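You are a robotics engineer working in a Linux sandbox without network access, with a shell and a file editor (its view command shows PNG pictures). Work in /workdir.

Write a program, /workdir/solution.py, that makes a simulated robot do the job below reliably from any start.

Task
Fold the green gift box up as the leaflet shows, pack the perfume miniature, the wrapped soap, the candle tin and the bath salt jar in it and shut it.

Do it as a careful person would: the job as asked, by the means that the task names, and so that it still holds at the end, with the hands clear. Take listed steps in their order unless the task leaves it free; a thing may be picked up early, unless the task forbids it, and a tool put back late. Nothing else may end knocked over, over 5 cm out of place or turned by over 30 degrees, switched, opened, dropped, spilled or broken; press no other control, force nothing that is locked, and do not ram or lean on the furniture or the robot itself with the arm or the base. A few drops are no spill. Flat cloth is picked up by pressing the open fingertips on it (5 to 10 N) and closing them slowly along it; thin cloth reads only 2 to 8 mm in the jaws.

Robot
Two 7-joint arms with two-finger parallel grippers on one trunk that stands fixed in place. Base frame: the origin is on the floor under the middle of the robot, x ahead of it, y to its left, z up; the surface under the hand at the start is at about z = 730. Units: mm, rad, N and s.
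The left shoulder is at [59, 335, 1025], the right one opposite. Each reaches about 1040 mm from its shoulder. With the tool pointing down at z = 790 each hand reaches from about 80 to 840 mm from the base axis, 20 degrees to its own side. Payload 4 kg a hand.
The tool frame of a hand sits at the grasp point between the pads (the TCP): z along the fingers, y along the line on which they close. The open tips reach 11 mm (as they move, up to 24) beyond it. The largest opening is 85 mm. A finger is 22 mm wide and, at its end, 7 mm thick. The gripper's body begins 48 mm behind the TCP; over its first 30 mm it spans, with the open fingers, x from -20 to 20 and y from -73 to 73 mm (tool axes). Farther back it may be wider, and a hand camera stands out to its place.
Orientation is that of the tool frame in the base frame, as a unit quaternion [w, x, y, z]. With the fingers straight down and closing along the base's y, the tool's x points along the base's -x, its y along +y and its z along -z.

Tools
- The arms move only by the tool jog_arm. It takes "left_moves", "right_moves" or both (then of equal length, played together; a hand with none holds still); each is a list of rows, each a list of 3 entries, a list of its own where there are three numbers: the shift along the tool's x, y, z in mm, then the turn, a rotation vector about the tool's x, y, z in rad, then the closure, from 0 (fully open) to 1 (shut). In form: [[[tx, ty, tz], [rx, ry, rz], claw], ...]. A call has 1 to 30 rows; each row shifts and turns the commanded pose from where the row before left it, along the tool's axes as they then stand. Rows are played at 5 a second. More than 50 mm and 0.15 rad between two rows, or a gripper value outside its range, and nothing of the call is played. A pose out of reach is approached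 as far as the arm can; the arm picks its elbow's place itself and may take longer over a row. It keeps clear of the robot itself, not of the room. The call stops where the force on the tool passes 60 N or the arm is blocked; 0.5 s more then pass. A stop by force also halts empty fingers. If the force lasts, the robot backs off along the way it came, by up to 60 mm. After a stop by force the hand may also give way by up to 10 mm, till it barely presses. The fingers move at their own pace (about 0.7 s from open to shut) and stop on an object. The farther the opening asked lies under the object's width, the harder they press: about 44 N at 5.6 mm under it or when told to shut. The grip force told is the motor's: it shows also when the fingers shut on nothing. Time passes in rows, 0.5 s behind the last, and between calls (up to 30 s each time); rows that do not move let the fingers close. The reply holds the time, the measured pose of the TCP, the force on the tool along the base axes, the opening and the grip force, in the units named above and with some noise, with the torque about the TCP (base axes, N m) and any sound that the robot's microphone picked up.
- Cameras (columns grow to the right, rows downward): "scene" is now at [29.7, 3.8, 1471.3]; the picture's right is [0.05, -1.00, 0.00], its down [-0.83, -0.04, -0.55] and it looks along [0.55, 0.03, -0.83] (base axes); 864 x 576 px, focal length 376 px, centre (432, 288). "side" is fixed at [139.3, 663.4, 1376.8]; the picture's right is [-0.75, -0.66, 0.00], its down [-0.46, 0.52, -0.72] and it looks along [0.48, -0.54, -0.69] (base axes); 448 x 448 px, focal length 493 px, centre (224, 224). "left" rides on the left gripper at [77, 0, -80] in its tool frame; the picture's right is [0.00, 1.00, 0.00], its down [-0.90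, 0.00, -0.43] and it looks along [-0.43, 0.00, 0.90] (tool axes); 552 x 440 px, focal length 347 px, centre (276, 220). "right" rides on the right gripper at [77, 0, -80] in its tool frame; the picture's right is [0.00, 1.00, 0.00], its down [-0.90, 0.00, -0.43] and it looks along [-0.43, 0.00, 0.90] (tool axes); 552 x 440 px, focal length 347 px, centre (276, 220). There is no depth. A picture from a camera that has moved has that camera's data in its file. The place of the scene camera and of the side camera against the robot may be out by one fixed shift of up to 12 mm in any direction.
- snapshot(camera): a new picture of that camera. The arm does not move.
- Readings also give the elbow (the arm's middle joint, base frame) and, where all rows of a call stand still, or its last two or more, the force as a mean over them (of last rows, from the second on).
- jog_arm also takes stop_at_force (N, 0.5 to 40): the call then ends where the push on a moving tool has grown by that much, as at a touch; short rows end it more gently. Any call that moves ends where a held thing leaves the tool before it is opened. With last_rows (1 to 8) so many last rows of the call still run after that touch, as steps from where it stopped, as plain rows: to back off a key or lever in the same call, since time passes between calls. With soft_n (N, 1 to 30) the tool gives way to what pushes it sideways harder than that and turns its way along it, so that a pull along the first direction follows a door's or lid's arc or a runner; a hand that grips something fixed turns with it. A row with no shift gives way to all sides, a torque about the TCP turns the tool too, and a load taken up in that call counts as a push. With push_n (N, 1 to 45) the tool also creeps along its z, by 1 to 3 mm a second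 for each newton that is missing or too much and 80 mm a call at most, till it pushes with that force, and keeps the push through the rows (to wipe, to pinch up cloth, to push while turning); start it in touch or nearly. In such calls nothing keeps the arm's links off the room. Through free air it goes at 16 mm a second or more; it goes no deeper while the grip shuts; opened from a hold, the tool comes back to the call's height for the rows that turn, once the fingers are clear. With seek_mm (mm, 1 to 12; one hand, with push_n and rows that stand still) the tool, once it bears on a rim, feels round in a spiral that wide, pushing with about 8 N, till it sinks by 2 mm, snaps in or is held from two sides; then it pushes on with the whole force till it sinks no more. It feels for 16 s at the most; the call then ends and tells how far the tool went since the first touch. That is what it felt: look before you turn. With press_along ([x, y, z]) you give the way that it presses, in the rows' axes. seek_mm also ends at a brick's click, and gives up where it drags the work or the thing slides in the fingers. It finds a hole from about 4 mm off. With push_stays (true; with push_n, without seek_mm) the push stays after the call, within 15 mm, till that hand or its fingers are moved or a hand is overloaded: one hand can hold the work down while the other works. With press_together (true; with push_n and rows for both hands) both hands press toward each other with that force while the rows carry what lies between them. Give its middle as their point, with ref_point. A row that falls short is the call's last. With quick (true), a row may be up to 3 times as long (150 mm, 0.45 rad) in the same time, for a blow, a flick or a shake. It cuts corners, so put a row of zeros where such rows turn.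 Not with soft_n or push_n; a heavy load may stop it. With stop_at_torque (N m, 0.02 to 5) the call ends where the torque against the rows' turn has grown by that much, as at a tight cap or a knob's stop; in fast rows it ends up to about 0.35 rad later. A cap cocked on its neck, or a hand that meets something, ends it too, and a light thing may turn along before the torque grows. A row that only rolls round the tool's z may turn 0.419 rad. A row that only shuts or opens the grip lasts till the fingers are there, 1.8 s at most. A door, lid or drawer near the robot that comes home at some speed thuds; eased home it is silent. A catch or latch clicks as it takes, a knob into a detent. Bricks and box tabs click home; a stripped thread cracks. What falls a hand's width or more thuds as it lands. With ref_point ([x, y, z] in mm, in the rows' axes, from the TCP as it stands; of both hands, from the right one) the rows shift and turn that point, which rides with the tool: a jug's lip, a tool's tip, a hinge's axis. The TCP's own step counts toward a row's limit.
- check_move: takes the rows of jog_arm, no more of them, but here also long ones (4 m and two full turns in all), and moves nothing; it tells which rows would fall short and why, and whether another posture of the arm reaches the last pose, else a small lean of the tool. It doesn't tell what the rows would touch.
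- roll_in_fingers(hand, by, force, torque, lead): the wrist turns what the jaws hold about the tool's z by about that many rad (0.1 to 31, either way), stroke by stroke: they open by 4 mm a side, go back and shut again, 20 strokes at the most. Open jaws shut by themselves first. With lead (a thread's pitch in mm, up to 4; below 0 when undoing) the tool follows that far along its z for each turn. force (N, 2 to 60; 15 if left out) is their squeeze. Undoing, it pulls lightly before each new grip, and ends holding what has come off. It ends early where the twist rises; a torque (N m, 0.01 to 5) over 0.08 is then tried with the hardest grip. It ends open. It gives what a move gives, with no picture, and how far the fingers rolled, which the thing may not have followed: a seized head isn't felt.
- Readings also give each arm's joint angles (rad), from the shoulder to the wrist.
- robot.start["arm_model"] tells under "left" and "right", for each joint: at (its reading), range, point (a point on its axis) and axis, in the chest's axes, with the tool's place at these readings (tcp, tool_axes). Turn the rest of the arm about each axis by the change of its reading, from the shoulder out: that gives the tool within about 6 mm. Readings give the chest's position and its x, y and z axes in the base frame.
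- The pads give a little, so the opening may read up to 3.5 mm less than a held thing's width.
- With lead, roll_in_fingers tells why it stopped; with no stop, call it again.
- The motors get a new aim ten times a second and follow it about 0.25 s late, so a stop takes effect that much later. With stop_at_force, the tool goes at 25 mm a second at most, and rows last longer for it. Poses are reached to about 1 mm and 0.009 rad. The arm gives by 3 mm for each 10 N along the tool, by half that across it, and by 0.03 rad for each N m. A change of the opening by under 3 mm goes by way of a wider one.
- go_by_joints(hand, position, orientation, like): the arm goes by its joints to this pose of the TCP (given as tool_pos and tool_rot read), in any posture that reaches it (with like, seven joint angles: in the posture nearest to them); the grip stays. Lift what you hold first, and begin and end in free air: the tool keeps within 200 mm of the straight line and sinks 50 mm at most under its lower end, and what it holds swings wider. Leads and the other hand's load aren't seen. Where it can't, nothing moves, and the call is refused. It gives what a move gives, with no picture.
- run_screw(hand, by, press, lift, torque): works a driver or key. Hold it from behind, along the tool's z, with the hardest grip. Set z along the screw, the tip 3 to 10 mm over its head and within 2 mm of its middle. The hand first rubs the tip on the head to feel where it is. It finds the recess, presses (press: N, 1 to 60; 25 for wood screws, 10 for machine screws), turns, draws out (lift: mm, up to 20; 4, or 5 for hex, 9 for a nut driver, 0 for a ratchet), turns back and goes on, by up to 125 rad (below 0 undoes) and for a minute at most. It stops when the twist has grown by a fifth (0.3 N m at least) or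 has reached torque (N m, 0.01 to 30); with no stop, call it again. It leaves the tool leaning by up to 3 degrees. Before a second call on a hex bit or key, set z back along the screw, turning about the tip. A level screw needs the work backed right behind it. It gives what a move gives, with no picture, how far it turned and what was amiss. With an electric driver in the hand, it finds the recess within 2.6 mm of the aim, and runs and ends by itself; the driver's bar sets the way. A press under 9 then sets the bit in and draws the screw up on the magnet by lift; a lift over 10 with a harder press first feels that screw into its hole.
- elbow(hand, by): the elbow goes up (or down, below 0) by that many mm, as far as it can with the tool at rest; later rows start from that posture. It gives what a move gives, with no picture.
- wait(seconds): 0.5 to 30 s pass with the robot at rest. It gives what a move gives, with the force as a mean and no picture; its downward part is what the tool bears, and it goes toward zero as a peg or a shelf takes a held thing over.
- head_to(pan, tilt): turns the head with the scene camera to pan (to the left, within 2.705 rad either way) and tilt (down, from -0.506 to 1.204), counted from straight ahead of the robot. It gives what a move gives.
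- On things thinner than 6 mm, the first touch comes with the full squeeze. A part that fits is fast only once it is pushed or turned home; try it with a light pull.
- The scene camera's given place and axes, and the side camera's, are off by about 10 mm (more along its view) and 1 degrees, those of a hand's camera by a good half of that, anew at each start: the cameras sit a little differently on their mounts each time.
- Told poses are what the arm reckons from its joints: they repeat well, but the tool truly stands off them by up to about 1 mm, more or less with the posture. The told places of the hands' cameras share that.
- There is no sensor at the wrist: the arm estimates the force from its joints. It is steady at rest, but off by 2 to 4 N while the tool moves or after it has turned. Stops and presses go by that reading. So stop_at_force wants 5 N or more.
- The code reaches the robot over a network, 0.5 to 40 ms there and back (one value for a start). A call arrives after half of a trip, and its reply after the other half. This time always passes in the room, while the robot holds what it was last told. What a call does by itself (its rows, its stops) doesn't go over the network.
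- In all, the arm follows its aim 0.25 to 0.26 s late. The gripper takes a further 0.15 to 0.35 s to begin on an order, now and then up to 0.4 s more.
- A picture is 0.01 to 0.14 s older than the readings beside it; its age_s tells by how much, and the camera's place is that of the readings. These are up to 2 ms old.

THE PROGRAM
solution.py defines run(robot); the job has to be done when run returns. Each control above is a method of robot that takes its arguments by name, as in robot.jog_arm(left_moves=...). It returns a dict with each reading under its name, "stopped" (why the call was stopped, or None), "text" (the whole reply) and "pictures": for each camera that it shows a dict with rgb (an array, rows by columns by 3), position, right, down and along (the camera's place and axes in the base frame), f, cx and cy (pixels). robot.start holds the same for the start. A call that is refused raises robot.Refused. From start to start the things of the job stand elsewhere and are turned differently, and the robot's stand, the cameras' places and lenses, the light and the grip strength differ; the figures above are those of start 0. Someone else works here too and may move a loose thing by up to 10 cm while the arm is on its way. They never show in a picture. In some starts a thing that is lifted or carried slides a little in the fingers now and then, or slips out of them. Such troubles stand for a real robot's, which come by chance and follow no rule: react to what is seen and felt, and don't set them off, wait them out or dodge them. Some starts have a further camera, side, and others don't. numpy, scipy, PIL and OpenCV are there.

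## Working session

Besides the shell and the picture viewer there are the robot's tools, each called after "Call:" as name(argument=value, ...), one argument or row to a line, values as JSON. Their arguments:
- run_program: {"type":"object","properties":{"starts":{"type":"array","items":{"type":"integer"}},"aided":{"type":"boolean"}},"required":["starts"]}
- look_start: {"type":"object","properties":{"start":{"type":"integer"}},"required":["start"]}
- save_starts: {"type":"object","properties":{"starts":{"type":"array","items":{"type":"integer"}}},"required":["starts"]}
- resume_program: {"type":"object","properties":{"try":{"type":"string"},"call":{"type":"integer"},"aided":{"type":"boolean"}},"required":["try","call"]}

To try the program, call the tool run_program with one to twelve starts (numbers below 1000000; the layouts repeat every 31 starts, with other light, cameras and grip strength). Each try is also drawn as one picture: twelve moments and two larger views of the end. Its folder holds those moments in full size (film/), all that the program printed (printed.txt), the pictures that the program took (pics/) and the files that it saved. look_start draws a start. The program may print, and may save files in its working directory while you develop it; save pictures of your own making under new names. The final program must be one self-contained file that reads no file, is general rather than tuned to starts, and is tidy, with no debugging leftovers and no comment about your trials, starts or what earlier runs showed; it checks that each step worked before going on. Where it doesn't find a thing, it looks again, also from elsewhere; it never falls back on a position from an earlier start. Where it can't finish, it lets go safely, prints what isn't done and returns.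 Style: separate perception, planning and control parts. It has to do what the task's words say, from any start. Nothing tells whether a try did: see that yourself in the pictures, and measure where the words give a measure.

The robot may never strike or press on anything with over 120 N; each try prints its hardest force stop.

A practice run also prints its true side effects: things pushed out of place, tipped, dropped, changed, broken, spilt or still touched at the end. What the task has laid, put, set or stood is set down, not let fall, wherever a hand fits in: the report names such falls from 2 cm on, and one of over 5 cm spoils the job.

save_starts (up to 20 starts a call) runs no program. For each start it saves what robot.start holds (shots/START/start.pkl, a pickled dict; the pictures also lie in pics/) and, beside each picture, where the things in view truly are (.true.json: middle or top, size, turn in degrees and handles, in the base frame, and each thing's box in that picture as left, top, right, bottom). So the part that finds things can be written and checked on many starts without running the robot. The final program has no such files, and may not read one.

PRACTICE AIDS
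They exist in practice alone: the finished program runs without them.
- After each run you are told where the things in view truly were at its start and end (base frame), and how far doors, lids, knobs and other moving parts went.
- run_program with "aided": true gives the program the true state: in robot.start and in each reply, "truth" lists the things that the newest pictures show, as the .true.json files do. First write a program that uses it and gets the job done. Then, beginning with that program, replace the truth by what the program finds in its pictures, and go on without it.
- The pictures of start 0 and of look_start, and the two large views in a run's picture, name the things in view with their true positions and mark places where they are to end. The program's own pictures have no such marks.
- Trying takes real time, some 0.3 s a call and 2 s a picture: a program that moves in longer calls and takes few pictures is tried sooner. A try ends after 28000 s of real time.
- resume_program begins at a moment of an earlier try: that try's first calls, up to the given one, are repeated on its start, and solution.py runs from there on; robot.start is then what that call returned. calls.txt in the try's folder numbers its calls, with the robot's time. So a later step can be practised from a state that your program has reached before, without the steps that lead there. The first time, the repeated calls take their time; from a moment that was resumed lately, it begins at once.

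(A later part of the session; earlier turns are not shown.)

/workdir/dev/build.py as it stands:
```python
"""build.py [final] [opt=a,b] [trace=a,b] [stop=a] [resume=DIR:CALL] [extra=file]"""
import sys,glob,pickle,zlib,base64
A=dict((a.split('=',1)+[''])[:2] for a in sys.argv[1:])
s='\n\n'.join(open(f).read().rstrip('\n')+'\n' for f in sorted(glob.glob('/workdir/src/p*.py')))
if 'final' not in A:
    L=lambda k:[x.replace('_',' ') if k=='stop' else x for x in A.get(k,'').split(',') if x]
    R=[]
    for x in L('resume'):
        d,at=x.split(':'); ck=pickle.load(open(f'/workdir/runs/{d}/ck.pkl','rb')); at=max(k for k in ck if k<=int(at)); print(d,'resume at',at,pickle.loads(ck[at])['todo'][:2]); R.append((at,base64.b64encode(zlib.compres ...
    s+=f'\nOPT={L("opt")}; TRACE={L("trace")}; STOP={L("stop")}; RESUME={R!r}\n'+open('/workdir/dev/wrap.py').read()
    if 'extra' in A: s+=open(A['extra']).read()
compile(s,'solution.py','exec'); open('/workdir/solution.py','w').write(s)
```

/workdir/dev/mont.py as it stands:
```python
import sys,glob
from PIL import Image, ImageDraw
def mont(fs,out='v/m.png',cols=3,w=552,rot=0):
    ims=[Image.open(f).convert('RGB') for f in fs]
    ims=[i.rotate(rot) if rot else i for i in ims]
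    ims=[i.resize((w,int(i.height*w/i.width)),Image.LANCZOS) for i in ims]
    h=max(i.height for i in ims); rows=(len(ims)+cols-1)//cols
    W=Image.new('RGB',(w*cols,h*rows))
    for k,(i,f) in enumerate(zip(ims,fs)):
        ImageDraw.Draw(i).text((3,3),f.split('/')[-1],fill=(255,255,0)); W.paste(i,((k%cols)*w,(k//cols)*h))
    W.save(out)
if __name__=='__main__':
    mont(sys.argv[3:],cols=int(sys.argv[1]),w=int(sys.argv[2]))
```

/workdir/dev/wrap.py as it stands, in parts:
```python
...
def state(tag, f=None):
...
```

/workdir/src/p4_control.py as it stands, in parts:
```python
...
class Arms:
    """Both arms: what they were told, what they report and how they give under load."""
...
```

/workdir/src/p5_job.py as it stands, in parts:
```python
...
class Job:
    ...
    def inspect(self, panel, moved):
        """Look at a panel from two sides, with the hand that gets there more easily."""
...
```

```bash
cd /workdir; for s in 0 16 10; do echo == $s; grep -vE '^@' runs/067_start$s/log.txt | cut -c1-220 | tail -42; done
```

```text
== 0
  look10 slr  err [ 0.3 -0.1 -0.1] Rfe87/87 0.2s
#111 t165 LEFT BACK EAR cost 0.3 box [520, 179, 58]: r [-140, 70] cam0 lean0@-90; l [40, -35] cam0 lean27@0
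  look13 slr  err [ 0.8  0.4 -0.3] Lbe96/95 0.2s
#132 t191 RIGHT BACK EAR cost 0.4 box [520, 180, 58]: l [140, 70] cam0 lean0@-90; r [-5, -10] cam-135 lean27@-135
  look16 slr  err [-0.2 -0.7 -0.6] Rbe94/94 0.2s
#153 t219 LEFT FRONT EAR cost 0.5 box [519, 179, 58]: r [-140, -70] cam-90 lean0@-90; l [5, 10] cam45 lean27@0
  look19 slr  err [ 0.7  1.2 -0.3] Lfe82/84 0.2s
#174 t243 FRONT WALL cost 1.1 box [520, 181, 58]: r [0, -180] cam-90 lean14@-180; l [0, 35] cam90 lean27@45
  look22 slr  err [-0.2  0.7 -0.3] FW42/45 WT76/56 IW26/53 4.2s
 #211 inspect front wall
  look23 lsls  err [ 0.4  0.2 -0.4] FW46/45 WT53/56 IW53/53 0.3s
  !! #218 t306 the front wall stands at 46 degrees
  trouble    t306 FW45 WT56 IW53 |l 17.0,-109.5,126.5 F0,0,0
  look24 slr  err [ 0.6 -0.  -0.4] FW46/45 WT51/56 IW60/53 0.2s
 #223 inspect front wall
  look25 lsls  err [ 0.4  0.1 -0.4] FW46/45 WT50/56 IW62/53 0.3s
#230 t318 FRONT WALL cost 1.1 box [519, 181, 58]: r [0, -180] cam-90 lean14@-180; l [0, 35] cam90 lean27@45
  look28 slr  err [-1.2  0.7  0.1] FW40/42 WT77/56 IW31/53 4.5s
 #262 inspect front wall
  look29 lsls  err [-0.6  0.3 -0.1] FW43/42 WT54/56 IW48/53 0.3s
  !! #269 t377 the front wall stands at 43 degrees
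  trouble    t377 FW42 WT56 IW53 |l 25.1,-99.7,125.0 F0,0,0
  look30 slr  err [-0.5  0.3 -0.1] FW43/42 WT52/56 IW53/53 0.3s
 #274 inspect front wall
  look31 lsls  err [-0.6  0.2 -0.1] FW43/42 WT51/56 IW61/53 0.3s
#281 t391 FRONT WALL cost 1.1 box [521, 181, 58]: r [0, -180] cam-90 lean14@-180; l [0, 35] cam90 lean27@45
  look34 slr  err [-1.   1.4 -0.2] FW40/44 WT81/56 IW20/53 4.4s
 #313 inspect front wall
  look35 lsls  err [-0.2  0.4 -0.5] FW45/44 WT57/56 IW45/53 0.3s
  !! #320 t450 the front wall stands at 45 degrees
  trouble    t450 FW44 WT56 IW53 |l 25.1,-99.0,126.7 F0,0,0
  look36 slr  err [-0.1  0.5 -0.5] FW44/44 WT53/56 IW51/53 0.2s
 #325 inspect front wall
  look37 lsls  err [-0.1  0.5 -0.4] FW44/44 WT52/56 IW58/53 0.3s
#332 t463 FRONT WALL cost 1.2 box [522, 181, 59]: r [0, -180] cam-90 lean14@-180; l [0, 35] cam90 lean27@45
  look40 slr  err [-0.5  0.6  0.1] FW45/48 WT81/56 IW16/53 4.0s
 #364 inspect front wall
  look41 lsls  err [ 0.5 -0.1 -0.1] FW49/48 WT55/56 IW50/53 5.2s
  !! #371 t523 the front wall stands at 49 degrees
  trouble    t523 FW48 WT56 IW53 |l 24.7,-97.3,127.0 F0,0,0
PRINT Giving up, since the front wall stands at 49 degrees. Not done: front wall, tabs, left wing, right wing, flap, goods, lid
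END #374 t533 real 893 cpu 60 Ls90 Rs90 Lfe86 Rfe87 Lbe95 Rbe93 FW48 WT56 IW53 todo ['front wall', 'tabs', 'left wing']
== 16
survey box 0.94 board 0.77 leaflet 0.88 board 0.77 leaflet 0.88 [[-3, -2, -1]] []
#24 t52 LEFT SIDE cost 1.5 box [611, 227, -41]: r [-157, -29] cam180 lean14@-90; l [5, 0] cam-0 lean27@90
    #39 stopped in row 5 (left hand): the force on the tool passed its limit at 60 N (the readings are from after the stop); the commanded pose is now the measured one
  !! #39 t69 stopped in row 5 (left hand): the force on the tool passed its limit at 60 N (the readings are from after the stop); the commanded pose is now the measured one
  trouble    t69 Ls0 Lfe0 Lbe0 |l 4.1,0.7,4.6 F-4,-1,-32 |r -143.0,-32.8,7.0 F0,0,0
  look2 slr  err [1.2 0.2 0.2] Ls1/0 Lfe1/0 Lbe0/0 0.2s
 #45 inspect left side
  look3 lsls  err [0.8 0.4 0.5] Ls-2/0 Lfe2/0 Lbe1/0 0.3s
#52 t83 LEFT SIDE cost 1.5 box [613, 225, -40]: r [-157, -29] cam180 lean14@-90; l [5, 0] cam-0 lean27@90
  look6 slr  err [ 0.9  0.2 -0.6] Ls1/0 Lfe1/0 Lbe-0/0 4.6s
 #77 inspect left side
  look7 lsls  err [ 0.6  0.3 -0.3] Ls-1/0 Lfe1/0 Lbe1/0 0.3s
  !! #83 t131 the left side stands at -1 degrees
  trouble    t131 Ls0 Lfe0 Lbe0 |l -104.8,24.2,113.3 F0,0,0
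  look8 slr  err [ 0.2  0.4 -0.4] Ls-2/0 Lfe2/0 Lbe2/0 0.2s
 #88 inspect left side
  look9 lsls  err [ 0.5  0.2 -0.3] Ls-2/0 Lfe1/0 Lbe1/0 0.3s
#95 t143 LEFT SIDE cost 1.5 box [615, 224, -40]: r [-157, -29] cam180 lean14@-90; l [5, 0] cam-0 lean27@90
  look12 slr  err [1.1 0.5 0.4] Ls1/1 Lfe1/0 Lbe0/0 4.5s
 #120 inspect left side
  look13 lsls  err [0.6 0.6 0.7] Ls-1/1 Lfe1/0 Lbe1/0 0.3s
  !! #126 t189 the left side stands at -1 degrees
  trouble    t189 Ls1 Lfe0 Lbe0 |l -104.2,25.3,112.9 F0,0,0
  look14 slr  err [0.4 0.7 0.6] Ls-2/1 Lfe2/0 Lbe1/0 0.2s
 #131 inspect left side
  look15 lsls  err [0.6 0.6 0.7] Ls-1/1 Lfe1/0 Lbe1/0 0.3s
#138 t202 LEFT SIDE cost 1.5 box [614, 224, -40]: r [-157, -29] cam180 lean14@-90; l [5, 0] cam-0 lean27@90
  look18 slr  err [ 1.6  0.7 -0.4] Ls1/0 Lfe1/0 Lbe0/0 4.6s
 #163 inspect left side
  look19 lsls  err [ 1.1  0.5 -0.1] Ls-1/0 Lfe1/0 Lbe1/0 0.3s
  !! #169 t248 the left side stands at -1 degrees
  trouble    t248 Ls0 Lfe0 Lbe0 |l -104.9,25.6,114.7 F0,0,0
PRINT Giving up, since the left side stands at -1 degrees. Not done: left side, right side, left back ear, left front ear, right back ear, right front ear, front wall, tabs, left wing, right wing, flap, goods, lid
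END #172 t253 real 389 cpu 35  todo ['left side', 'right side', 'left back ear']
== 10
survey box 0.95 board 0.78 leaflet 0.94 board 0.80 leaflet 0.93 [[0, -3, 0]] []
#24 t52 RIGHT SIDE cost 0.6 box [514, 168, -16]: l [157, 0] cam0 lean0@-90; r [-52, 0] cam180 lean14@-135
  look2 slr  err [ 0.9  0.4 -0.2] Rs91/91 Rfe-42/-42 Rbe-40/-42 0.2s
#53 t88 LEFT SIDE cost 0.6 box [512, 168, -16]: r [-157, 0] cam180 lean0@-90; l [52, 0] cam90 lean27@90
  look5 slr  err [ 0.4 -0.5  0. ] Ls92/91 Lfe-39/-42 Lbe-40/-42 5.0s
#81 t128 LEFT FRONT EAR cost 0.2 box [513, 168, -15]: r [-140, -70] cam180 lean0@-90; l [5, 10] cam45 lean27@45
  look8 slr  err [ 1.  -0.4  0.1] Lfe89/87 0.2s
#102 t152 RIGHT BACK EAR cost 0.4 box [513, 168, -15]: l [140, 70] cam90 lean0@-90; r [-40, -35] cam180 lean14@-180
  look11 slr  err [ 0.6 -0.6  0.2] Rbe94/94 0.2s
#123 t180 RIGHT FRONT EAR cost 0.5 box [513, 168, -15]: r [140, -70] cam-0 lean12@-90; l [-5, 10] cam135 lean27@90
  look14 slr  err [-0.1 -0.1  0. ] Rfe85/86 0.2s
#145 t208 LEFT BACK EAR cost 0.7 box [512, 168, -15]: l [-140, 70] cam90 lean12@0; r [40, -35] cam-0 lean14@-90
  look17 slr  err [ 0.3 -0.4 -0.1] Lbe90/90 0.2s
#166 t235 FRONT WALL cost 1.1 box [513, 168, -16]: r [0, -180] cam-82 lean0@-90; l [0, 52] cam45 lean27@90
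  look20 slr  err [ 0.   0.6 -0.5] FW90/89 WT90/71 IW90/103 0.2s
#204 t283 TABS cost 0.0 box [514, 168, -15]: l [0, -62] cam0 lean0@-90
  !! #223 t307 the holding finger did not land on the card
  trouble    t307 FW85 WT15 IW124 tilt4 |l -5.2,-71.6,28.4 F0,-0,-1 w31.0
  look22 slr LOST err [7.3 2.4 0.5] FW90/86 WT90/14 IW90/125 4.0s
 #229 find_box
 #230 inspect floor
  !! #234 t325 the left hand did not arrive
  trouble    t325 FW91 WT57 IW122 tilt57 |l -30.3,16.7,119.4 F9,-21,-3 w31.7
  look23 slr LOST err [  20.   -78.3 -161.7] FW90/91 WT90/57 IW90/122 BW0/18 4.2s
  !! #241 t336 the left hand did not arrive
  trouble    t336 FW91 WT58 IW121 tilt49
  look24 slr LOST err [ 69.  230.7 -85.7] FW90/91 WT90/58 IW90/121 4.0s
 #248 find_box
  !! #256 t352 the box cannot be found
  trouble    t352 FW91 WT59 IW120 tilt49
PRINT Giving up, since the box cannot be found. Not done: tabs, left wing, right wing, flap, goods, lid
END #259 t355 real 575 cpu 39 Ls91 Rs92 Lfe90 Rfe90 Lbe90 Rbe94 FW91 WT59 IW120 BW5 todo ['tabs', 'left wing', 'right wing']
```

```bash
cd /workdir && for s in 5 8 21 24 26; do echo == $s;  grep -E '!!|END|PRINT|survey|inspect|find_box|heard|SLIDE|Trace|Error|seen|stop|reach' runs/067_start$s/log.txt | cut -c1-220; done
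```

```text
== 5
survey box 0.93 board 0.82 leaflet 0.92 board 0.80 leaflet 0.90 [[-3, -2, -2]] []
 #122 inspect right front ear
  !! #128 t186 the right front ear stands at 52 degrees
 #133 inspect right front ear
#203 t280 SLIDE right [371, 200, -85] -> [351, 40, -15]
    #245 heard: click, click
#404 t548 SLIDE left [349, 35, -14] -> [489, 215, 5]
  !! #428 t593 the left hand did not arrive
    #429 stopped in row 2 (left hand): the held thing left the tool; the commanded pose is now the measured one
  !! #429 t594 stopped in row 2 (left hand): the held thing left the tool; the commanded pose is now the measured one
END #479 t681 real 1153 cpu 53 Ls91 Rs90 Lfe90 Rfe90 Lbe89 Rbe89 FW89 WT88 IW91 BW87 Lid96 Lw95 Rw95 Fl84 todo []
== 8
survey box 0.88 board 0.74 leaflet 0.87 board 0.77 leaflet 0.86 [[-4, 2, -2]] []
#163 t224 SLIDE left [599, 76, -108] -> [619, -3, 41]
    #205 heard: click, click
   seen perfume miniature [3.8 1.6] 1 tilt 0
  !! #345 t470 the bath salt jar is not in the fingers
   seen bath salt jar [2.8 0.4] 0 tilt 0
   seen perfume miniature [1.7 2.6] -2 tilt 0
#378 t510 SLIDE right [623, -6, 40] -> [643, 13, 10]
   seen perfume miniature [ 2.9 -1.8] 1 tilt 0
  !! #398 t544 the left hand did not arrive
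END #448 t634 real 1025 cpu 42 Ls90 Rs92 Lfe90 Rfe90 Lbe91 Rbe92 FW89 WT90 IW90 BW87 Lid96 Lw96 Rw97 Fl82 todo []
== 21
survey box 0.96 board 0.80 leaflet 0.91 board 0.79 leaflet 0.92 [[-4, -1, 2]] []
#165 t236 SLIDE right [601, -64, -56] -> [581, 55, -186]
    #202 stopped in row 2 (right hand): the force on the tool passed its limit at 60 N (the readings are from after the stop); the commanded pose is now the measured one
  !! #202 t297 stopped in row 2 (right hand): the force on the tool passed its limit at 60 N (the readings are from after the stop); the commanded pose is now the measured one
 #208 inspect front wall
    #239 heard: click, click
#324 t469 SLIDE left [583, 81, -187] -> [543, 21, -167]
    #371 left hand out of reach, approached as far as the arm can: row 24 (row 24: the arm would meet the other arm; short by 12.0 mm and 0.0 rad) / right hand out of reach, approached as far as the arm can: r
  !! #371 t541 stopped in row 24 (left hand): the arm was blocked (arm near the other arm); the commanded pose is now the measured one
 #377 find_box
 #378 inspect floor
    #386 left hand out of reach, approached as far as the arm can: row 17 (row 17: the arm would meet the other arm; short by 12.0 mm and 0.0 rad) / right hand out of reach, approached as far as the arm can: r
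  !! #386 t562 stopped in row 17 (left hand): the arm was blocked (arm near the other arm); the commanded pose is now the measured one
 #392 find_box
 #393 inspect floor
    #401 left hand out of reach, approached as far as the arm can: row 17 (row 17: the arm would meet the other arm; short by 13.0 mm and 0.0 rad) / right hand out of reach, approached as far as the arm can: r
  !! #401 t583 stopped in row 17 (left hand): the arm was blocked (arm near the other arm); the commanded pose is now the measured one
 #407 find_box
 #408 inspect floor
    #416 left hand out of reach, approached as far as the arm can: row 17 (row 17: the arm would meet the other arm; short by 13.0 mm and 0.0 rad) / right hand out of reach, approached as far as the arm can: r
  !! #416 t605 stopped in row 17 (left hand): the arm was blocked (arm near the other arm); the commanded pose is now the measured one
    #423 left hand out of reach, approached as far as the arm can: row 1 (row 1: the arm would meet the other arm; short by 25.0 mm and 0.0 rad) / right hand out of reach, approached as far as the arm can: row
  !! #423 t609 a pose was out of reach
    #430 left hand out of reach, approached as far as the arm can: row 1 (row 1: the arm would meet the other arm; short by 25.0 mm and 0.0 rad) / right hand out of reach, approached as far as the arm can: row
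  !! #430 t614 a pose was out of reach
    #437 left hand out of reach, approached as far as the arm can: row 1 (row 1: the arm would meet the other arm; short by 24.0 mm and 0.0 rad) / right hand out of reach, approached as far as the arm can: row
  !! #437 t618 a pose was out of reach
    #444 left hand out of reach, approached as far as the arm can: row 1 (row 1: the arm would meet the other arm; short by 25.0 mm and 0.017 rad) / right hand out of reach, approached as far as the arm can: r
  !! #444 t623 a pose was out of reach
PRINT Giving up, since a pose was out of reach. Not done: goods, lid
END #447 t630 real 953 cpu 51 Ls90 Rs90 Lfe90 Rfe90 Lbe93 Rbe96 FW89 WT88 IW90 Lw98 Rw96 Fl54 todo ['goods', 'lid']
== 24
survey box 0.96 board 0.77 leaflet 0.92 board 0.76 leaflet 0.91 [[-4, -1, 0]] []
#51 t90 SLIDE left [626, 188, -20] -> [526, 188, -130]
    #207 heard: click, click
#266 t385 SLIDE left [520, 191, -130] -> [600, 71, 49]
#378 t546 SLIDE left [601, 71, 49] -> [641, 71, 0]
  !! #396 t571 the left hand did not arrive
    #412 stopped in row 1 (left hand): the held thing left the tool; the commanded pose is now the measured one
  !! #412 t593 stopped in row 1 (left hand): the held thing left the tool; the commanded pose is now the measured one
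    #429 stopped in row 5 (right hand): the arm was blocked (hand on something outside); the commanded pose is now the measured one
  !! #429 t610 stopped in row 5 (right hand): the arm was blocked (hand on something outside); the commanded pose is now the measured one
 #434 inspect back wall
END #484 t710 real 1233 cpu 51 Ls90 Rs91 Lfe90 Rfe90 Lbe89 Rbe89 FW89 WT90 IW91 BW87 Lid96 Lw98 Rw97 Fl82 todo []
== 26
survey box 0.94 board 0.77 leaflet 0.89 board 0.80 leaflet 0.91 [[-3, -2, 0]] []
 #120 inspect left front ear
  !! #126 t186 the left front ear stands at 52 degrees
 #131 inspect left front ear
    #230 heard: click, click
#290 t390 SLIDE left [426, 209, 32] -> [526, 209, -157]
END #444 t634 real 1012 cpu 45 Ls92 Rs91 Lfe90 Rfe90 Lbe90 Rbe90 FW89 WT89 IW90 BW87 Lid96 Lw97 Rw96 Fl83 todo []
```

```bash
cd /workdir && for s in 5 8 24; do echo == $s; awk '/goods|GOODS/{f=1} f' runs/067_start$s/log.txt | cut -c1-260 | tail -32; done; echo == 21;  awk '/FRONT WALL/{f=1} f' runs/067_start21/log.txt | cut -c1-330 | head -40
```

```text
== 5
#331 t455 GOODS cost 0.1 box [349, 34, -14]: r [-42, -27] cam0 lean0@-90
 #333 t459 perfume miniature
 #349 t481 wrapped soap
 #365 t502 candle tin
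 #381 t521 bath salt jar
@404
#404 t548 SLIDE left [349, 35, -14] -> [489, 215, 5]
  look44 sl  err [-3.6 -0.7 -1.3]  0.1s
#416 t566 GOODS cost 0.7 box [487, 212, 4]: l [-42, -27] cam0 lean0@-90
 #416 t566 perfume miniature
  !! #428 t593 the left hand did not arrive
  trouble    t593  |l -38.6,23.7,13.9 F2,-1,-17 w52.8
    #429 stopped in row 2 (left hand): the held thing left the tool; the commanded pose is now the measured one
  !! #429 t594 stopped in row 2 (left hand): the held thing left the tool; the commanded pose is now the measured one
  trouble    t594  |l -38.6,25.0,16.8 F0,0,0 w50.0
@435
#435 t598 LID cost 0.4 box [491, 209, 5]: l [0, 300] cam90 lean0@-90; r [2, -22] cam-90 lean10@-90
  look48 slr  err [-0.8  0.1 -0.2] BW88/87 Lid90/96 Fl68/84 2.9s
END #479 t681 real 1153 cpu 53 Ls91 Rs90 Lfe90 Rfe90 Lbe89 Rbe89 FW89 WT88 IW91 BW87 Lid96 Lw95 Rw95 Fl84 todo []
== 8
#290 t394 GOODS cost 0.7 box [623, -7, 41]: r [-42, -27] cam0 lean0@-90
   seen perfume miniature [3.8 1.6] 1 tilt 0
 #292 t400 perfume miniature
 #308 t420 wrapped soap
 #324 t440 candle tin
 #340 t461 bath salt jar
  !! #345 t470 the bath salt jar is not in the fingers
  trouble    t470  |r -276.8,-92.8,11.1 F-0,-0,-0
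@351
#351 t474 GOODS cost 0.7 box [623, -5, 41]: r [-42, -27] cam0 lean0@-90
 #351 t474 bath salt jar
   seen bath salt jar [2.8 0.4] 0 tilt 0
   seen perfume miniature [1.7 2.6] -2 tilt 0
@378
#378 t510 SLIDE right [623, -6, 40] -> [643, 13, 10]
#390 t528 GOODS cost 1.4 box [644, 12, 10]: l [-42, -27] cam0 lean0@-90
 #390 t528 perfume miniature
   seen perfume miniature [ 2.9 -1.8] 1 tilt 0
  !! #398 t544 the left hand did not arrive
  trouble    t544  |l -40.5,22.9,16.3 F1,1,-13 w52.0
@405
#405 t549 LID cost 0.3 box [643, 11, 10]: l [0, 300] cam90 lean0@-90; r [2, -22] cam-90 lean10@-90
  look43 slr  err [-0.7  2.2 -0.3] BW89/87 Lid91/96 Fl86/82 3.1s
END #448 t634 real 1025 cpu 42 Ls90 Rs92 Lfe90 Rfe90 Lbe91 Rbe92 FW89 WT90 IW90 BW87 Lid96 Lw96 Rw97 Fl82 todo []
== 24
#305 t446 GOODS cost 0.1 box [602, 70, 49]: l [-42, -27] cam0 lean0@-90
 #307 t452 perfume miniature
 #323 t476 wrapped soap
 #339 t500 candle tin
 #355 t520 bath salt jar
@378
#378 t546 SLIDE left [601, 71, 49] -> [641, 71, 0]
#390 t560 GOODS cost 0.6 box [643, 73, 0]: l [-42, -27] cam0 lean0@-90
 #390 t560 perfume miniature
  !! #396 t571 the left hand did not arrive
  trouble    t571  |l -41.3,25.1,17.4 F4,1,-17 w50.8
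@403
#403 t576 GOODS cost 0.5 box [642, 73, 0]: l [-42, -27] cam0 lean0@-90
 #403 t576 wrapped soap
    #412 stopped in row 1 (left hand): the held thing left the tool; the commanded pose is now the measured one
  !! #412 t593 stopped in row 1 (left hand): the held thing left the tool; the commanded pose is now the measured one
  trouble    t593  |l 43.2,27.7,6.7 F0,0,0 w28.7
@422
#422 t600 LID cost 0.4 box [641, 73, 0]: l [0, 300] cam90 lean0@-90; r [2, -22] cam-90 lean10@-90
    #429 stopped in row 5 (right hand): the arm was blocked (hand on something outside); the commanded pose is now the measured one
  !! #429 t610 stopped in row 5 (right hand): the arm was blocked (hand on something outside); the commanded pose is now the measured one
  trouble    t610 BW0 Lid-0 Lw98 Rw98 Fl51 |l 0.0,300.0,17.7 F-0,0,-1 |r 6.7,-20.8,17.8 F0,0,0
  look44 slr  err [ 0.8 -1.3  0.6] BW-3/0 Lid3/-0 Fl50/51 0.2s
 #434 inspect back wall
  look45 lsls  err [ 0.5 -0.3  0.6] BW0/0 Lid-0/-0 Fl55/51 0.3s
@441
#441 t626 LID cost 0.4 box [642, 74, 0]: l [0, 300] cam90 lean0@-90; r [2, -22] cam-90 lean10@-90
  look48 slr  err [-0.4 -0.3  0.3] BW85/87 Lid95/96 Fl86/82 0.2s
END #484 t710 real 1233 cpu 51 Ls90 Rs91 Lfe90 Rfe90 Lbe89 Rbe89 FW89 WT90 IW91 BW87 Lid96 Lw98 Rw97 Fl82 todo []
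== 21
#177 t260 FRONT WALL cost 0.6 box [580, 55, -186]: l [0, -180] cam-90 lean0@-90; r [0, 52] cam135 lean27@90
    #202 stopped in row 2 (right hand): the force on the tool passed its limit at 60 N (the readings are from after the stop); the commanded pose is now the measured one
  !! #202 t297 stopped in row 2 (right hand): the force on the tool passed its limit at 60 N (the readings are from after the stop); the commanded pose is now the measured one
  trouble    t297 FW83 WT74 IW61 |l -1.0,-51.9,5.4 F0,0,0 |r 0.4,49.7,7.8 F0,12,-35
  look22 slr  err [-3.2 -8.3 -0.2] FW48/51 WT7/56 IW91/43 4.3s
 #208 inspect front wall
  look23 lsls  err [-2.2 -0.6 -0.1] FW52/51 WT48/56 IW50/43 0.3s
@215
#215 t317 FRONT WALL cost 0.6 box [581, 73, -187]: l [0, -180] cam-90 lean0@-90; r [0, 52] cam135 lean27@90
    #239 heard: click, click
  look26 slr  err [-0.4 -1.6 -0.7] FW90/89 WT90/88 IW90/90 0.2s
@246
#246 t367 FLAP cost 0.4 box [584, 80, -187]: r [0, 309] cam90 lean0@-90; l [0, 145] cam-135 lean27@-90
  look29 slr  err [-0.9  0.4  0.1] Fl55/54 0.2s
@271
#271 t396 RIGHT WING cost 0.6 box [585, 82, -187]: l [143, 196] cam30 lean0@-90; r [-5, 196] cam180 lean27@-225
  look32 slr  err [-0.1 -0.6  0. ] Rw95/96 0.2s
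@298
#298 t438 LEFT WING cost 0.7 box [585, 81, -187]: r [-143, 196] cam180 lean0@-90; l [52, 196] cam45 lean14@0
  look35 slr  err [-1.1 -0.8  0.1] Lw97/98 0.2s
@324
#324 t469 SLIDE left [583, 81, -187] -> [543, 21, -167]
#336 t485 GOODS cost 0.1 box [542, 21, -167]: r [-42, -27] cam90 lean0@-90
 #338 t489 perfume miniature
 #354 t513 wrapped soap
 #370 t534 candle tin
    #371 left hand out of reach, approached as far as the arm can: row 24 (row 24: the arm would meet the other arm; short by 12.0 mm and 0.0 rad) / right hand out of reach, approached as far as the arm can: r
  !! #371 t541 stopped in row 24 (left hand): the arm was blocked (arm near the other arm); the commanded pose is now the measured one
  trouble    t541  |l 270.1,300.5,80.8 F0,0,0 w65.3
  look40 slr LOST err [-0.7  2.1  0.1]  0.1s
 #377 find_box
 #378 inspect floor
@385
#385 t558 GOODS cost 0.1 box [541, 22, -168]: r [-42, -27] cam90 lean0@-90
 #385 t558 candle tin
    #386 left hand out of reach, approached as far as the arm can: row 17 (row 17: the arm would meet the other arm; short by 12.0 mm and 0.0 rad) / right hand out of reach, approached as far as the arm can: r
  !! #386 t562 stopped in row 17 (left hand): the arm was blocked (arm near the other arm); the commanded pose is now the measured one
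  trouble    t562  |l 265.8,297.0,82.9 F0,0,0 w64.7
  look42 slr LOST err [-2.3  1.6 -0.2]  0.1s
 #392 find_box
```

```bash
cd /workdir && for r in runs/064_start* runs/067_start*; do echo $r; grep -E -A3 'FRONT WALL' $r/log.txt | grep -vE '^@|LEFT|RIGHT|FLAP' | head -3 | cut -c1-200; done
```

```text
runs/064_start0
#174 t250 FRONT WALL cost 0.8 box [519, 180, 58]: l [0, -180] cam-90 lean0@-90; r [0, 52] cam135 lean27@-225
  push_tabs  t296 FW90 WT70 IW108 |l 2.4,-57.1,10.2 F-2,-1,-2 |r 0.6,47.0,7.7 F-1,12,-29
  look22 slr  err [-0.9 -0.  -0.5] FW86/90 WT85/70 IW90/108 0.2s
runs/064_start2
#175 t258 FRONT WALL cost 0.4 box [575, 14, 12]: r [0, -180] cam-90 lean0@-90; l [0, 52] cam45 lean27@45
  push_tabs  t297 FW89 WT80 IW99 |l 0.6,51.6,7.0 F-1,11,-34 |r 1.9,-53.1,6.5 F-1,0,-0
    #206 heard: click, click
runs/064_start4
#163 t229 FRONT WALL cost 0.8 box [427, 233, -112]: r [0, -180] cam-90 lean14@-0; l [0, 35] cam90 lean27@-225
    #189 stopped in row 3 (left hand): the force on the tool passed its limit at 60 N (the readings are from after the stop); the commanded pose is now the measured one
  !! #189 t269 stopped in row 3 (left hand): the force on the tool passed its limit at 60 N (the readings are from after the stop); the commanded pose is now the measured one
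runs/064_start5
#175 t258 FRONT WALL cost 0.4 box [539, 319, -191]: l [0, -180] cam-90 lean0@-90; r [0, 52] cam135 lean27@90
  !! #202 t298 the inner wall has not come down
  trouble    t298 FW88 WT81 IW84 tilt1 |l 0.0,-66.6,5.8 F-2,-16,1 |r 0.7,52.8,5.9 F-1,7,-23
runs/064_start6
#178 t265 FRONT WALL cost 0.9 box [411, 86, -16]: r [0, -180] cam-90 lean14@-0; l [0, 52] cam135 lean27@90
    #207 heard: click, click
  push_tabs  t302 FW89 WT80 IW98 |l -0.2,51.8,5.5 F0,11,-38 |r 1.0,-52.3,9.8 F-1,0,-1
runs/064_start9
#164 t215 FRONT WALL cost 1.3 box [568, 152, -90]: r [0, -180] cam-90 lean14@-0; l [0, 35] cam90 lean27@-225
  push_tabs  t262 FW89 WT78 IW101 |l 0.1,34.7,5.9 F0,11,-38 |r 1.7,-53.3,8.3 F-2,2,-1
    #196 heard: click, click
runs/067_start0
#174 t243 FRONT WALL cost 1.1 box [520, 181, 58]: r [0, -180] cam-90 lean14@-180; l [0, 35] cam90 lean27@45
  look22 slr  err [-0.2  0.7 -0.3] FW42/45 WT76/56 IW26/53 4.2s
 #211 inspect front wall
runs/067_start10
#166 t235 FRONT WALL cost 1.1 box [513, 168, -16]: r [0, -180] cam-82 lean0@-90; l [0, 52] cam45 lean27@90
  look20 slr  err [ 0.   0.6 -0.5] FW90/89 WT90/71 IW90/103 0.2s
#204 t283 TABS cost 0.0 box [514, 168, -15]: l [0, -62] cam0 lean0@-90
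runs/067_start16
runs/067_start21
#177 t260 FRONT WALL cost 0.6 box [580, 55, -186]: l [0, -180] cam-90 lean0@-90; r [0, 52] cam135 lean27@90
    #202 stopped in row 2 (right hand): the force on the tool passed its limit at 60 N (the readings are from after the stop); the commanded pose is now the measured one
  !! #202 t297 stopped in row 2 (right hand): the force on the tool passed its limit at 60 N (the readings are from after the stop); the commanded pose is now the measured one
runs/067_start24
#177 t267 FRONT WALL cost 1.0 box [523, 188, -129]: r [0, -180] cam-90 lean14@-0; l [0, 52] cam135 lean27@-180
    #207 heard: click, click
  look22 slr  err [ 0.6 -0.7  0.6] FW90/89 WT90/88 IW90/91 0.3s
runs/067_start26
#201 t279 FRONT WALL cost 0.5 box [426, 209, 32]: r [0, -180] cam-90 lean0@-90; l [0, 52] cam45 lean27@45
    #230 heard: click, click
  look26 slr  err [0.1 0.7 0.8] FW90/89 WT90/89 IW90/90 0.3s
runs/067_start5
#216 t308 FRONT WALL cost 1.0 box [350, 38, -15]: r [0, -180] cam-90 lean14@-0; l [0, 52] cam45 lean27@45
    #245 heard: click, click
  look28 slr  err [ 0.2  0.4 -0.2] FW90/89 WT90/88 IW90/91 0.2s
runs/067_start8
#176 t247 FRONT WALL cost 0.9 box [620, -5, 40]: r [0, -180] cam-90 lean14@-180; l [0, 52] cam45 lean27@45
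    #205 heard: click, click
  look22 slr  err [ 0.4  2.  -0.6] FW90/89 WT90/89 IW90/90 0.3s
```

```bash
cd /workdir && cat dev/x2.py; grep '^@' runs/067_start16/log.txt | head -3; grep '^@' runs/067_start0/log.txt | sed -n 6,9p; grep '^@' runs/067_start10/log.txt | tail -2; cat > dev/x4.py <<'E'
TRIES=1
_pl=Arms.play
def play(s,paths,pace=45.0):
    try: _pl(s,paths,pace)
    finally:
        import inspect
        names=[f.function for f in inspect.stack()[1:6]]
        state('#%d '%s.robot.n+next(n for n in names if n not in('follow','move','move_free','play_free','g','grip','trace','carry'))[:12])
Arms.play=play
E
python3 dev/build.py resume=067_start16:24 extra=dev/x4.py
```

```text
TRIES=1
_f=Finger.follow
def follow(s,aims,pace=45.0):
    if pace==1.5:
        for a in aims: _f(s,[a],pace); state('cam')
    else: _f(s,aims,pace)
Finger.follow=follow
@24
@52
@95
@153
@174
@230
@281
@166
@204
067_start16 resume at 24 ['left side', 'right side']
```

Call:
resume_program(
  try="067_start16",
  call=24,
  aided=true,
)

```text
start 16: the program ran to its end; ended at 107 s after 34 calls; force stops 0; side effects: none; picture: runs/068_start16/film.png
truly, at the start (base frame, mm): green gift box middle [611.0, 226.0, 731.0], turned -41.0 degrees; perfume miniature middle [492.0, -106.0, 749.0], turned -39.0 degrees; green gift box inside top [612.0, 227.0, 733.0], turned -41.0 degrees; wrapped soap middle [558.0, -159.0, 749.0], turned -35.0 degrees; candle tin middle [429.0, -184.0, 750.0], turned -39.0 degrees; bath salt jar middle [495.0, -237.0, 751.0], turned -39.0 degrees; goods board middle [495.0, -170.0, 734.0], turned -39.0 degrees; green gift box left front ear middle [460.0, 229.0, 731.0], turned to 0.0 degrees (shut 90.0, open 0.0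); green gift box left side middle [523.0, 302.0, 731.0], turned to 0.0 degrees (shut 90.0, open 0.0); green gift box front wall middle [548.0, 154.0, 731.0], turned to -0.0 degrees (shut 90.0, open 0.0); green gift box wall top middle [533.0, 137.0, 731.0], turned to -0.0 degrees (shut 90.0, open 0.0); green gift box inner wall middle [519.0, 120.0, 731.0], turned to 0.0 degrees (shut 90.0, open 0.0); green gift box left back ear middle [586.0, 373.0, 731.0], turned to 0.0 degrees (shut 90.0, open 0.0); green gift box back wall middle [674.0, 298.0, 731.0], turned to -0.0 degrees (shut 90.0, open 0.0); green gift box right front ear middle [634.0, 77.0, 731.0], turned to 0.0 degrees (shut 90.0, open 0.0); green gift box right side middle [698.0, 150.0, 731.0], turned to 0.0 degrees (shut 90.0, open 0.0)
truly, at the end (base frame, mm): green gift box middle [613.0, 225.0, 731.0], turned -41.0 degrees; perfume miniature middle [492.0, -106.0, 749.0], turned -39.0 degrees; green gift box inside top [614.0, 226.0, 733.0], turned -41.0 degrees; wrapped soap middle [558.0, -159.0, 749.0], turned -35.0 degrees; candle tin middle [429.0, -184.0, 750.0], turned -39.0 degrees; bath salt jar middle [495.0, -237.0, 751.0], turned -39.0 degrees; green gift box left side middle [525.0, 300.0, 732.0], turned to 0.1 degrees (shut 90.0, open 0.0); green gift box left front ear middle [462.0, 227.0, 732.0], turned to 0.0 degrees (shut 90.0, open 0.0); green gift box left back ear middle [587.0, 372.0, 732.0], turned to 0.1 degrees (shut 90.0, open 0.0); goods board middle [495.0, -170.0, 734.0], turned -39.0 degrees; green gift box left lid wing middle [655.0, 437.0, 732.0], turned to -0.0 degrees (shut 90.0, open 0.0); green gift box front wall middle [551.0, 152.0, 732.0], turned to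 0.2 degrees (shut 90.0, open 0.0); green gift box wall top middle [536.0, 135.0, 732.0], turned to -0.0 degrees (shut 90.0, open 0.0); green gift box inner wall middle [522.0, 119.0, 732.0], turned to -0.0 degrees (shut 90.0, open 0.0); green gift box back wall middle [675.0, 297.0, 732.0], turned to 0.1 degrees (shut 90.0, open 0.0)
truly, parts that move: green gift box left front ear turns from 90 (shut) to 0 (open) degrees: 0 at the start, 0 to 0 on the way, 0 at the end; green gift box left side turns from 90 (shut) to 0 (open) degrees: 0 at the start, 0 to 0.1 on the way, 0.1 at the end; green gift box front wall turns from 90 (shut) to 0 (open) degrees: -0 at the start, -0 to 0.2 on the way, 0.2 at the end; green gift box wall top turns from 90 (shut) to 0 (open) degrees: -0 at the start, -0 to -0 on the way, -0 at the end; green gift box inner wall turns from 90 (shut) to 0 (open) degrees: 0 at the start, 0 to 0 on the way, -0 at the end; green gift box left back ear turns from 90 (shut) to 0 (open) degrees: 0 at the start, 0 to 0.1 on the way, 0.1 at the end; green gift box back wall turns from 90 (shut) to 0 (open) degrees: -0 at the start, -0 to 0.2 on the way, 0.1 at the end; green gift box right front ear turns from 90 (shut) to 0 (open) degrees: 0 at the start, 0 to 0.4 on the way, 0.4 at the end
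Giving up, since the left side stands at -1 degrees. Not done: left side, right side, left back ear, left front ear, right back ear, right front ear, front wall, tabs, left wing, right wing, flap, goods, lid
```

```bash
cd /workdir && cat runs/068_start16/log.txt | cut -c1-200; cat runs/067_start16/calls.txt | sed -n 30,42p; python3 dev/mont.py 2 700 runs/067_start16/film/0[2-5]*; ls runs/067_start16/film
```

```text
#25 t56 LEFT SIDE cost 1.5 box [611, 227, -41]: r [-157, -29] cam180 lean14@-90; l [5, 0] cam-0 lean27@90
  #26 travel t62 Ls0 Lfe0 Lbe0 |l 4.4,-0.7,104.8 F1,1,-0 |r -155.5,-28.6,105.0 F-1,-3,1
  #30 take_stance t64 Ls0 Lfe0 Lbe0 |l 5.0,-0.4,18.5 F0,1,-1 |r -157.0,-30.1,18.0 F-0,0,-0
  #31 hold_down t65 Ls0 Lfe-0 Lbe0 |l 5.5,0.1,5.0 F-1,-0,0 |r -157.1,-30.1,18.3 F0,0,-0
  #32 hold_down t66 Ls0 Lfe0 Lbe0 |l 4.9,-0.1,3.1 F-6,-0,-30 |r -157.3,-30.5,18.5 F0,1,-1
  #36 find_edge t68 Ls0 Lfe0 Lbe0 |l 4.9,-0.1,3.1 F-6,-0,-30 |r -154.7,-30.9,9.5 F-0,2,-2
  #37 find_edge t69 Ls0 Lfe0 Lbe0 |l 4.9,-0.1,3.1 F-6,-0,-30 |r -154.9,-31.4,-2.6 F0,-0,0
  #38 find_edge t70 Ls0 Lfe0 Lbe0 |l 4.8,-0.1,3.1 F-6,-0,-30 |r -146.1,-31.6,-3.5 F4,-1,-0
  #39 find_edge t72 Ls0 Lfe0 Lbe0 |l 4.8,-0.1,3.1 F-6,-0,-30 |r -146.1,-31.6,-3.3 F16,0,1
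  #40 lift_edge t75 Ls0 Lfe0 Lbe0 |l 5.1,0.8,3.0 F-7,-1,-29 |r -116.1,-32.7,25.2 F-0,-0,0
  #41 crease t77 Ls0 Lfe0 Lbe0 |l 5.1,0.8,3.0 F-7,-1,-29 |r -151.4,-29.7,5.9 F0,-1,1
  #42 crease t81 Ls0 Lfe0 Lbe0 |l 4.9,0.9,3.0 F-6,-1,-29 |r -76.0,-28.3,4.4 F-0,2,-3
  #44 crease t86 Ls0 Lfe0 Lbe0 |l 4.8,0.7,3.0 F-6,-1,-29 |r -130.7,-30.2,27.9 F-0,0,1
  #45 rise   t87 Ls0 Lfe0 Lbe0 |l 4.9,0.6,4.8 F0,0,-1 |r -130.5,-29.9,28.1 F-0,-1,1
  #46 rise   t88 Ls0 Lfe0 Lbe0 |l 5.5,0.5,104.6 F-1,0,1 |r -130.7,-30.2,104.5 F0,-0,1
  look2 slr  err [1.3 0.1 0.3] Ls1/0 Lfe0/0 Lbe0/0 4.7s
 #49 inspect left side
  #50 travel t98 Ls0 Lfe0 Lbe0 |l -99.7,-21.5,113.6 F-1,0,0
  #53 travel t102 Ls0 Lfe0 Lbe0 |l -105.0,24.6,113.9 F-0,-1,-0
  look3 lsls  err [0.8 0.4 0.5] Ls-1/0 Lfe1/0 Lbe1/0 0.3s
  !! #55 t102 the left side stands at -1 degrees
  trouble    t102 Ls0 Lfe0 Lbe0 |l -104.3,25.1,113.9 F0,0,0
PRINT Giving up, since the left side stands at -1 degrees. Not done: left side, right side, left back ear, left front ear, right back ear, right front ear, front wall, tabs, left wing, right wing, fla
  #56 rise   t103 Ls0 Lfe0 Lbe0 |l -104.5,25.1,113.9 F0,0,-0
  #58 travel t107 Ls0 Lfe0 Lbe0
END #58 t107 real 109 cpu 11  todo ['left side', 'right side', 'left back ear']
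30 60.8 s jog_arm
31 62.3 s jog_arm
32 62.4 s snapshot
33 62.4 s snapshot
34 62.5 s snapshot
35 63.6 s jog_arm
36 64.8 s jog_arm
37 66.1 s jog_arm
38 67.4 s jog_arm
39 68.9 s jog_arm
40 70.3 s jog_arm
41 71.8 s jog_arm
42 72.8 s wait
00_0s.png
01_20s.png
02_51s.png
03_62s.png
04_78s.png
05_93s.png
06_126s.png
07_142s.png
08_173s.png
09_192s.png
10_235s.png
11_253s.png
```

```bash
cd /workdir && ls runs/068_start16/pics; python3 dev/mont.py 2 800 runs/067_start16/film/00_0s.png runs/067_start16/film/04_78s.png $(ls runs/068_start16/pics/*.png | sed -n '4,6p')
```

```text
036_scene.json
036_scene.png
037_right.json
037_right.png
038_left.json
038_left.png
042_scene.json
042_scene.png
043_left.json
043_left.png
044_right.json
044_right.png
059_scene.json
059_scene.png
060_left.json
060_left.png
061_right.json
061_right.png
064_left.json
064_left.png
065_scene.json
065_scene.png
067_left.json
067_left.png
068_scene.json
068_scene.png
```

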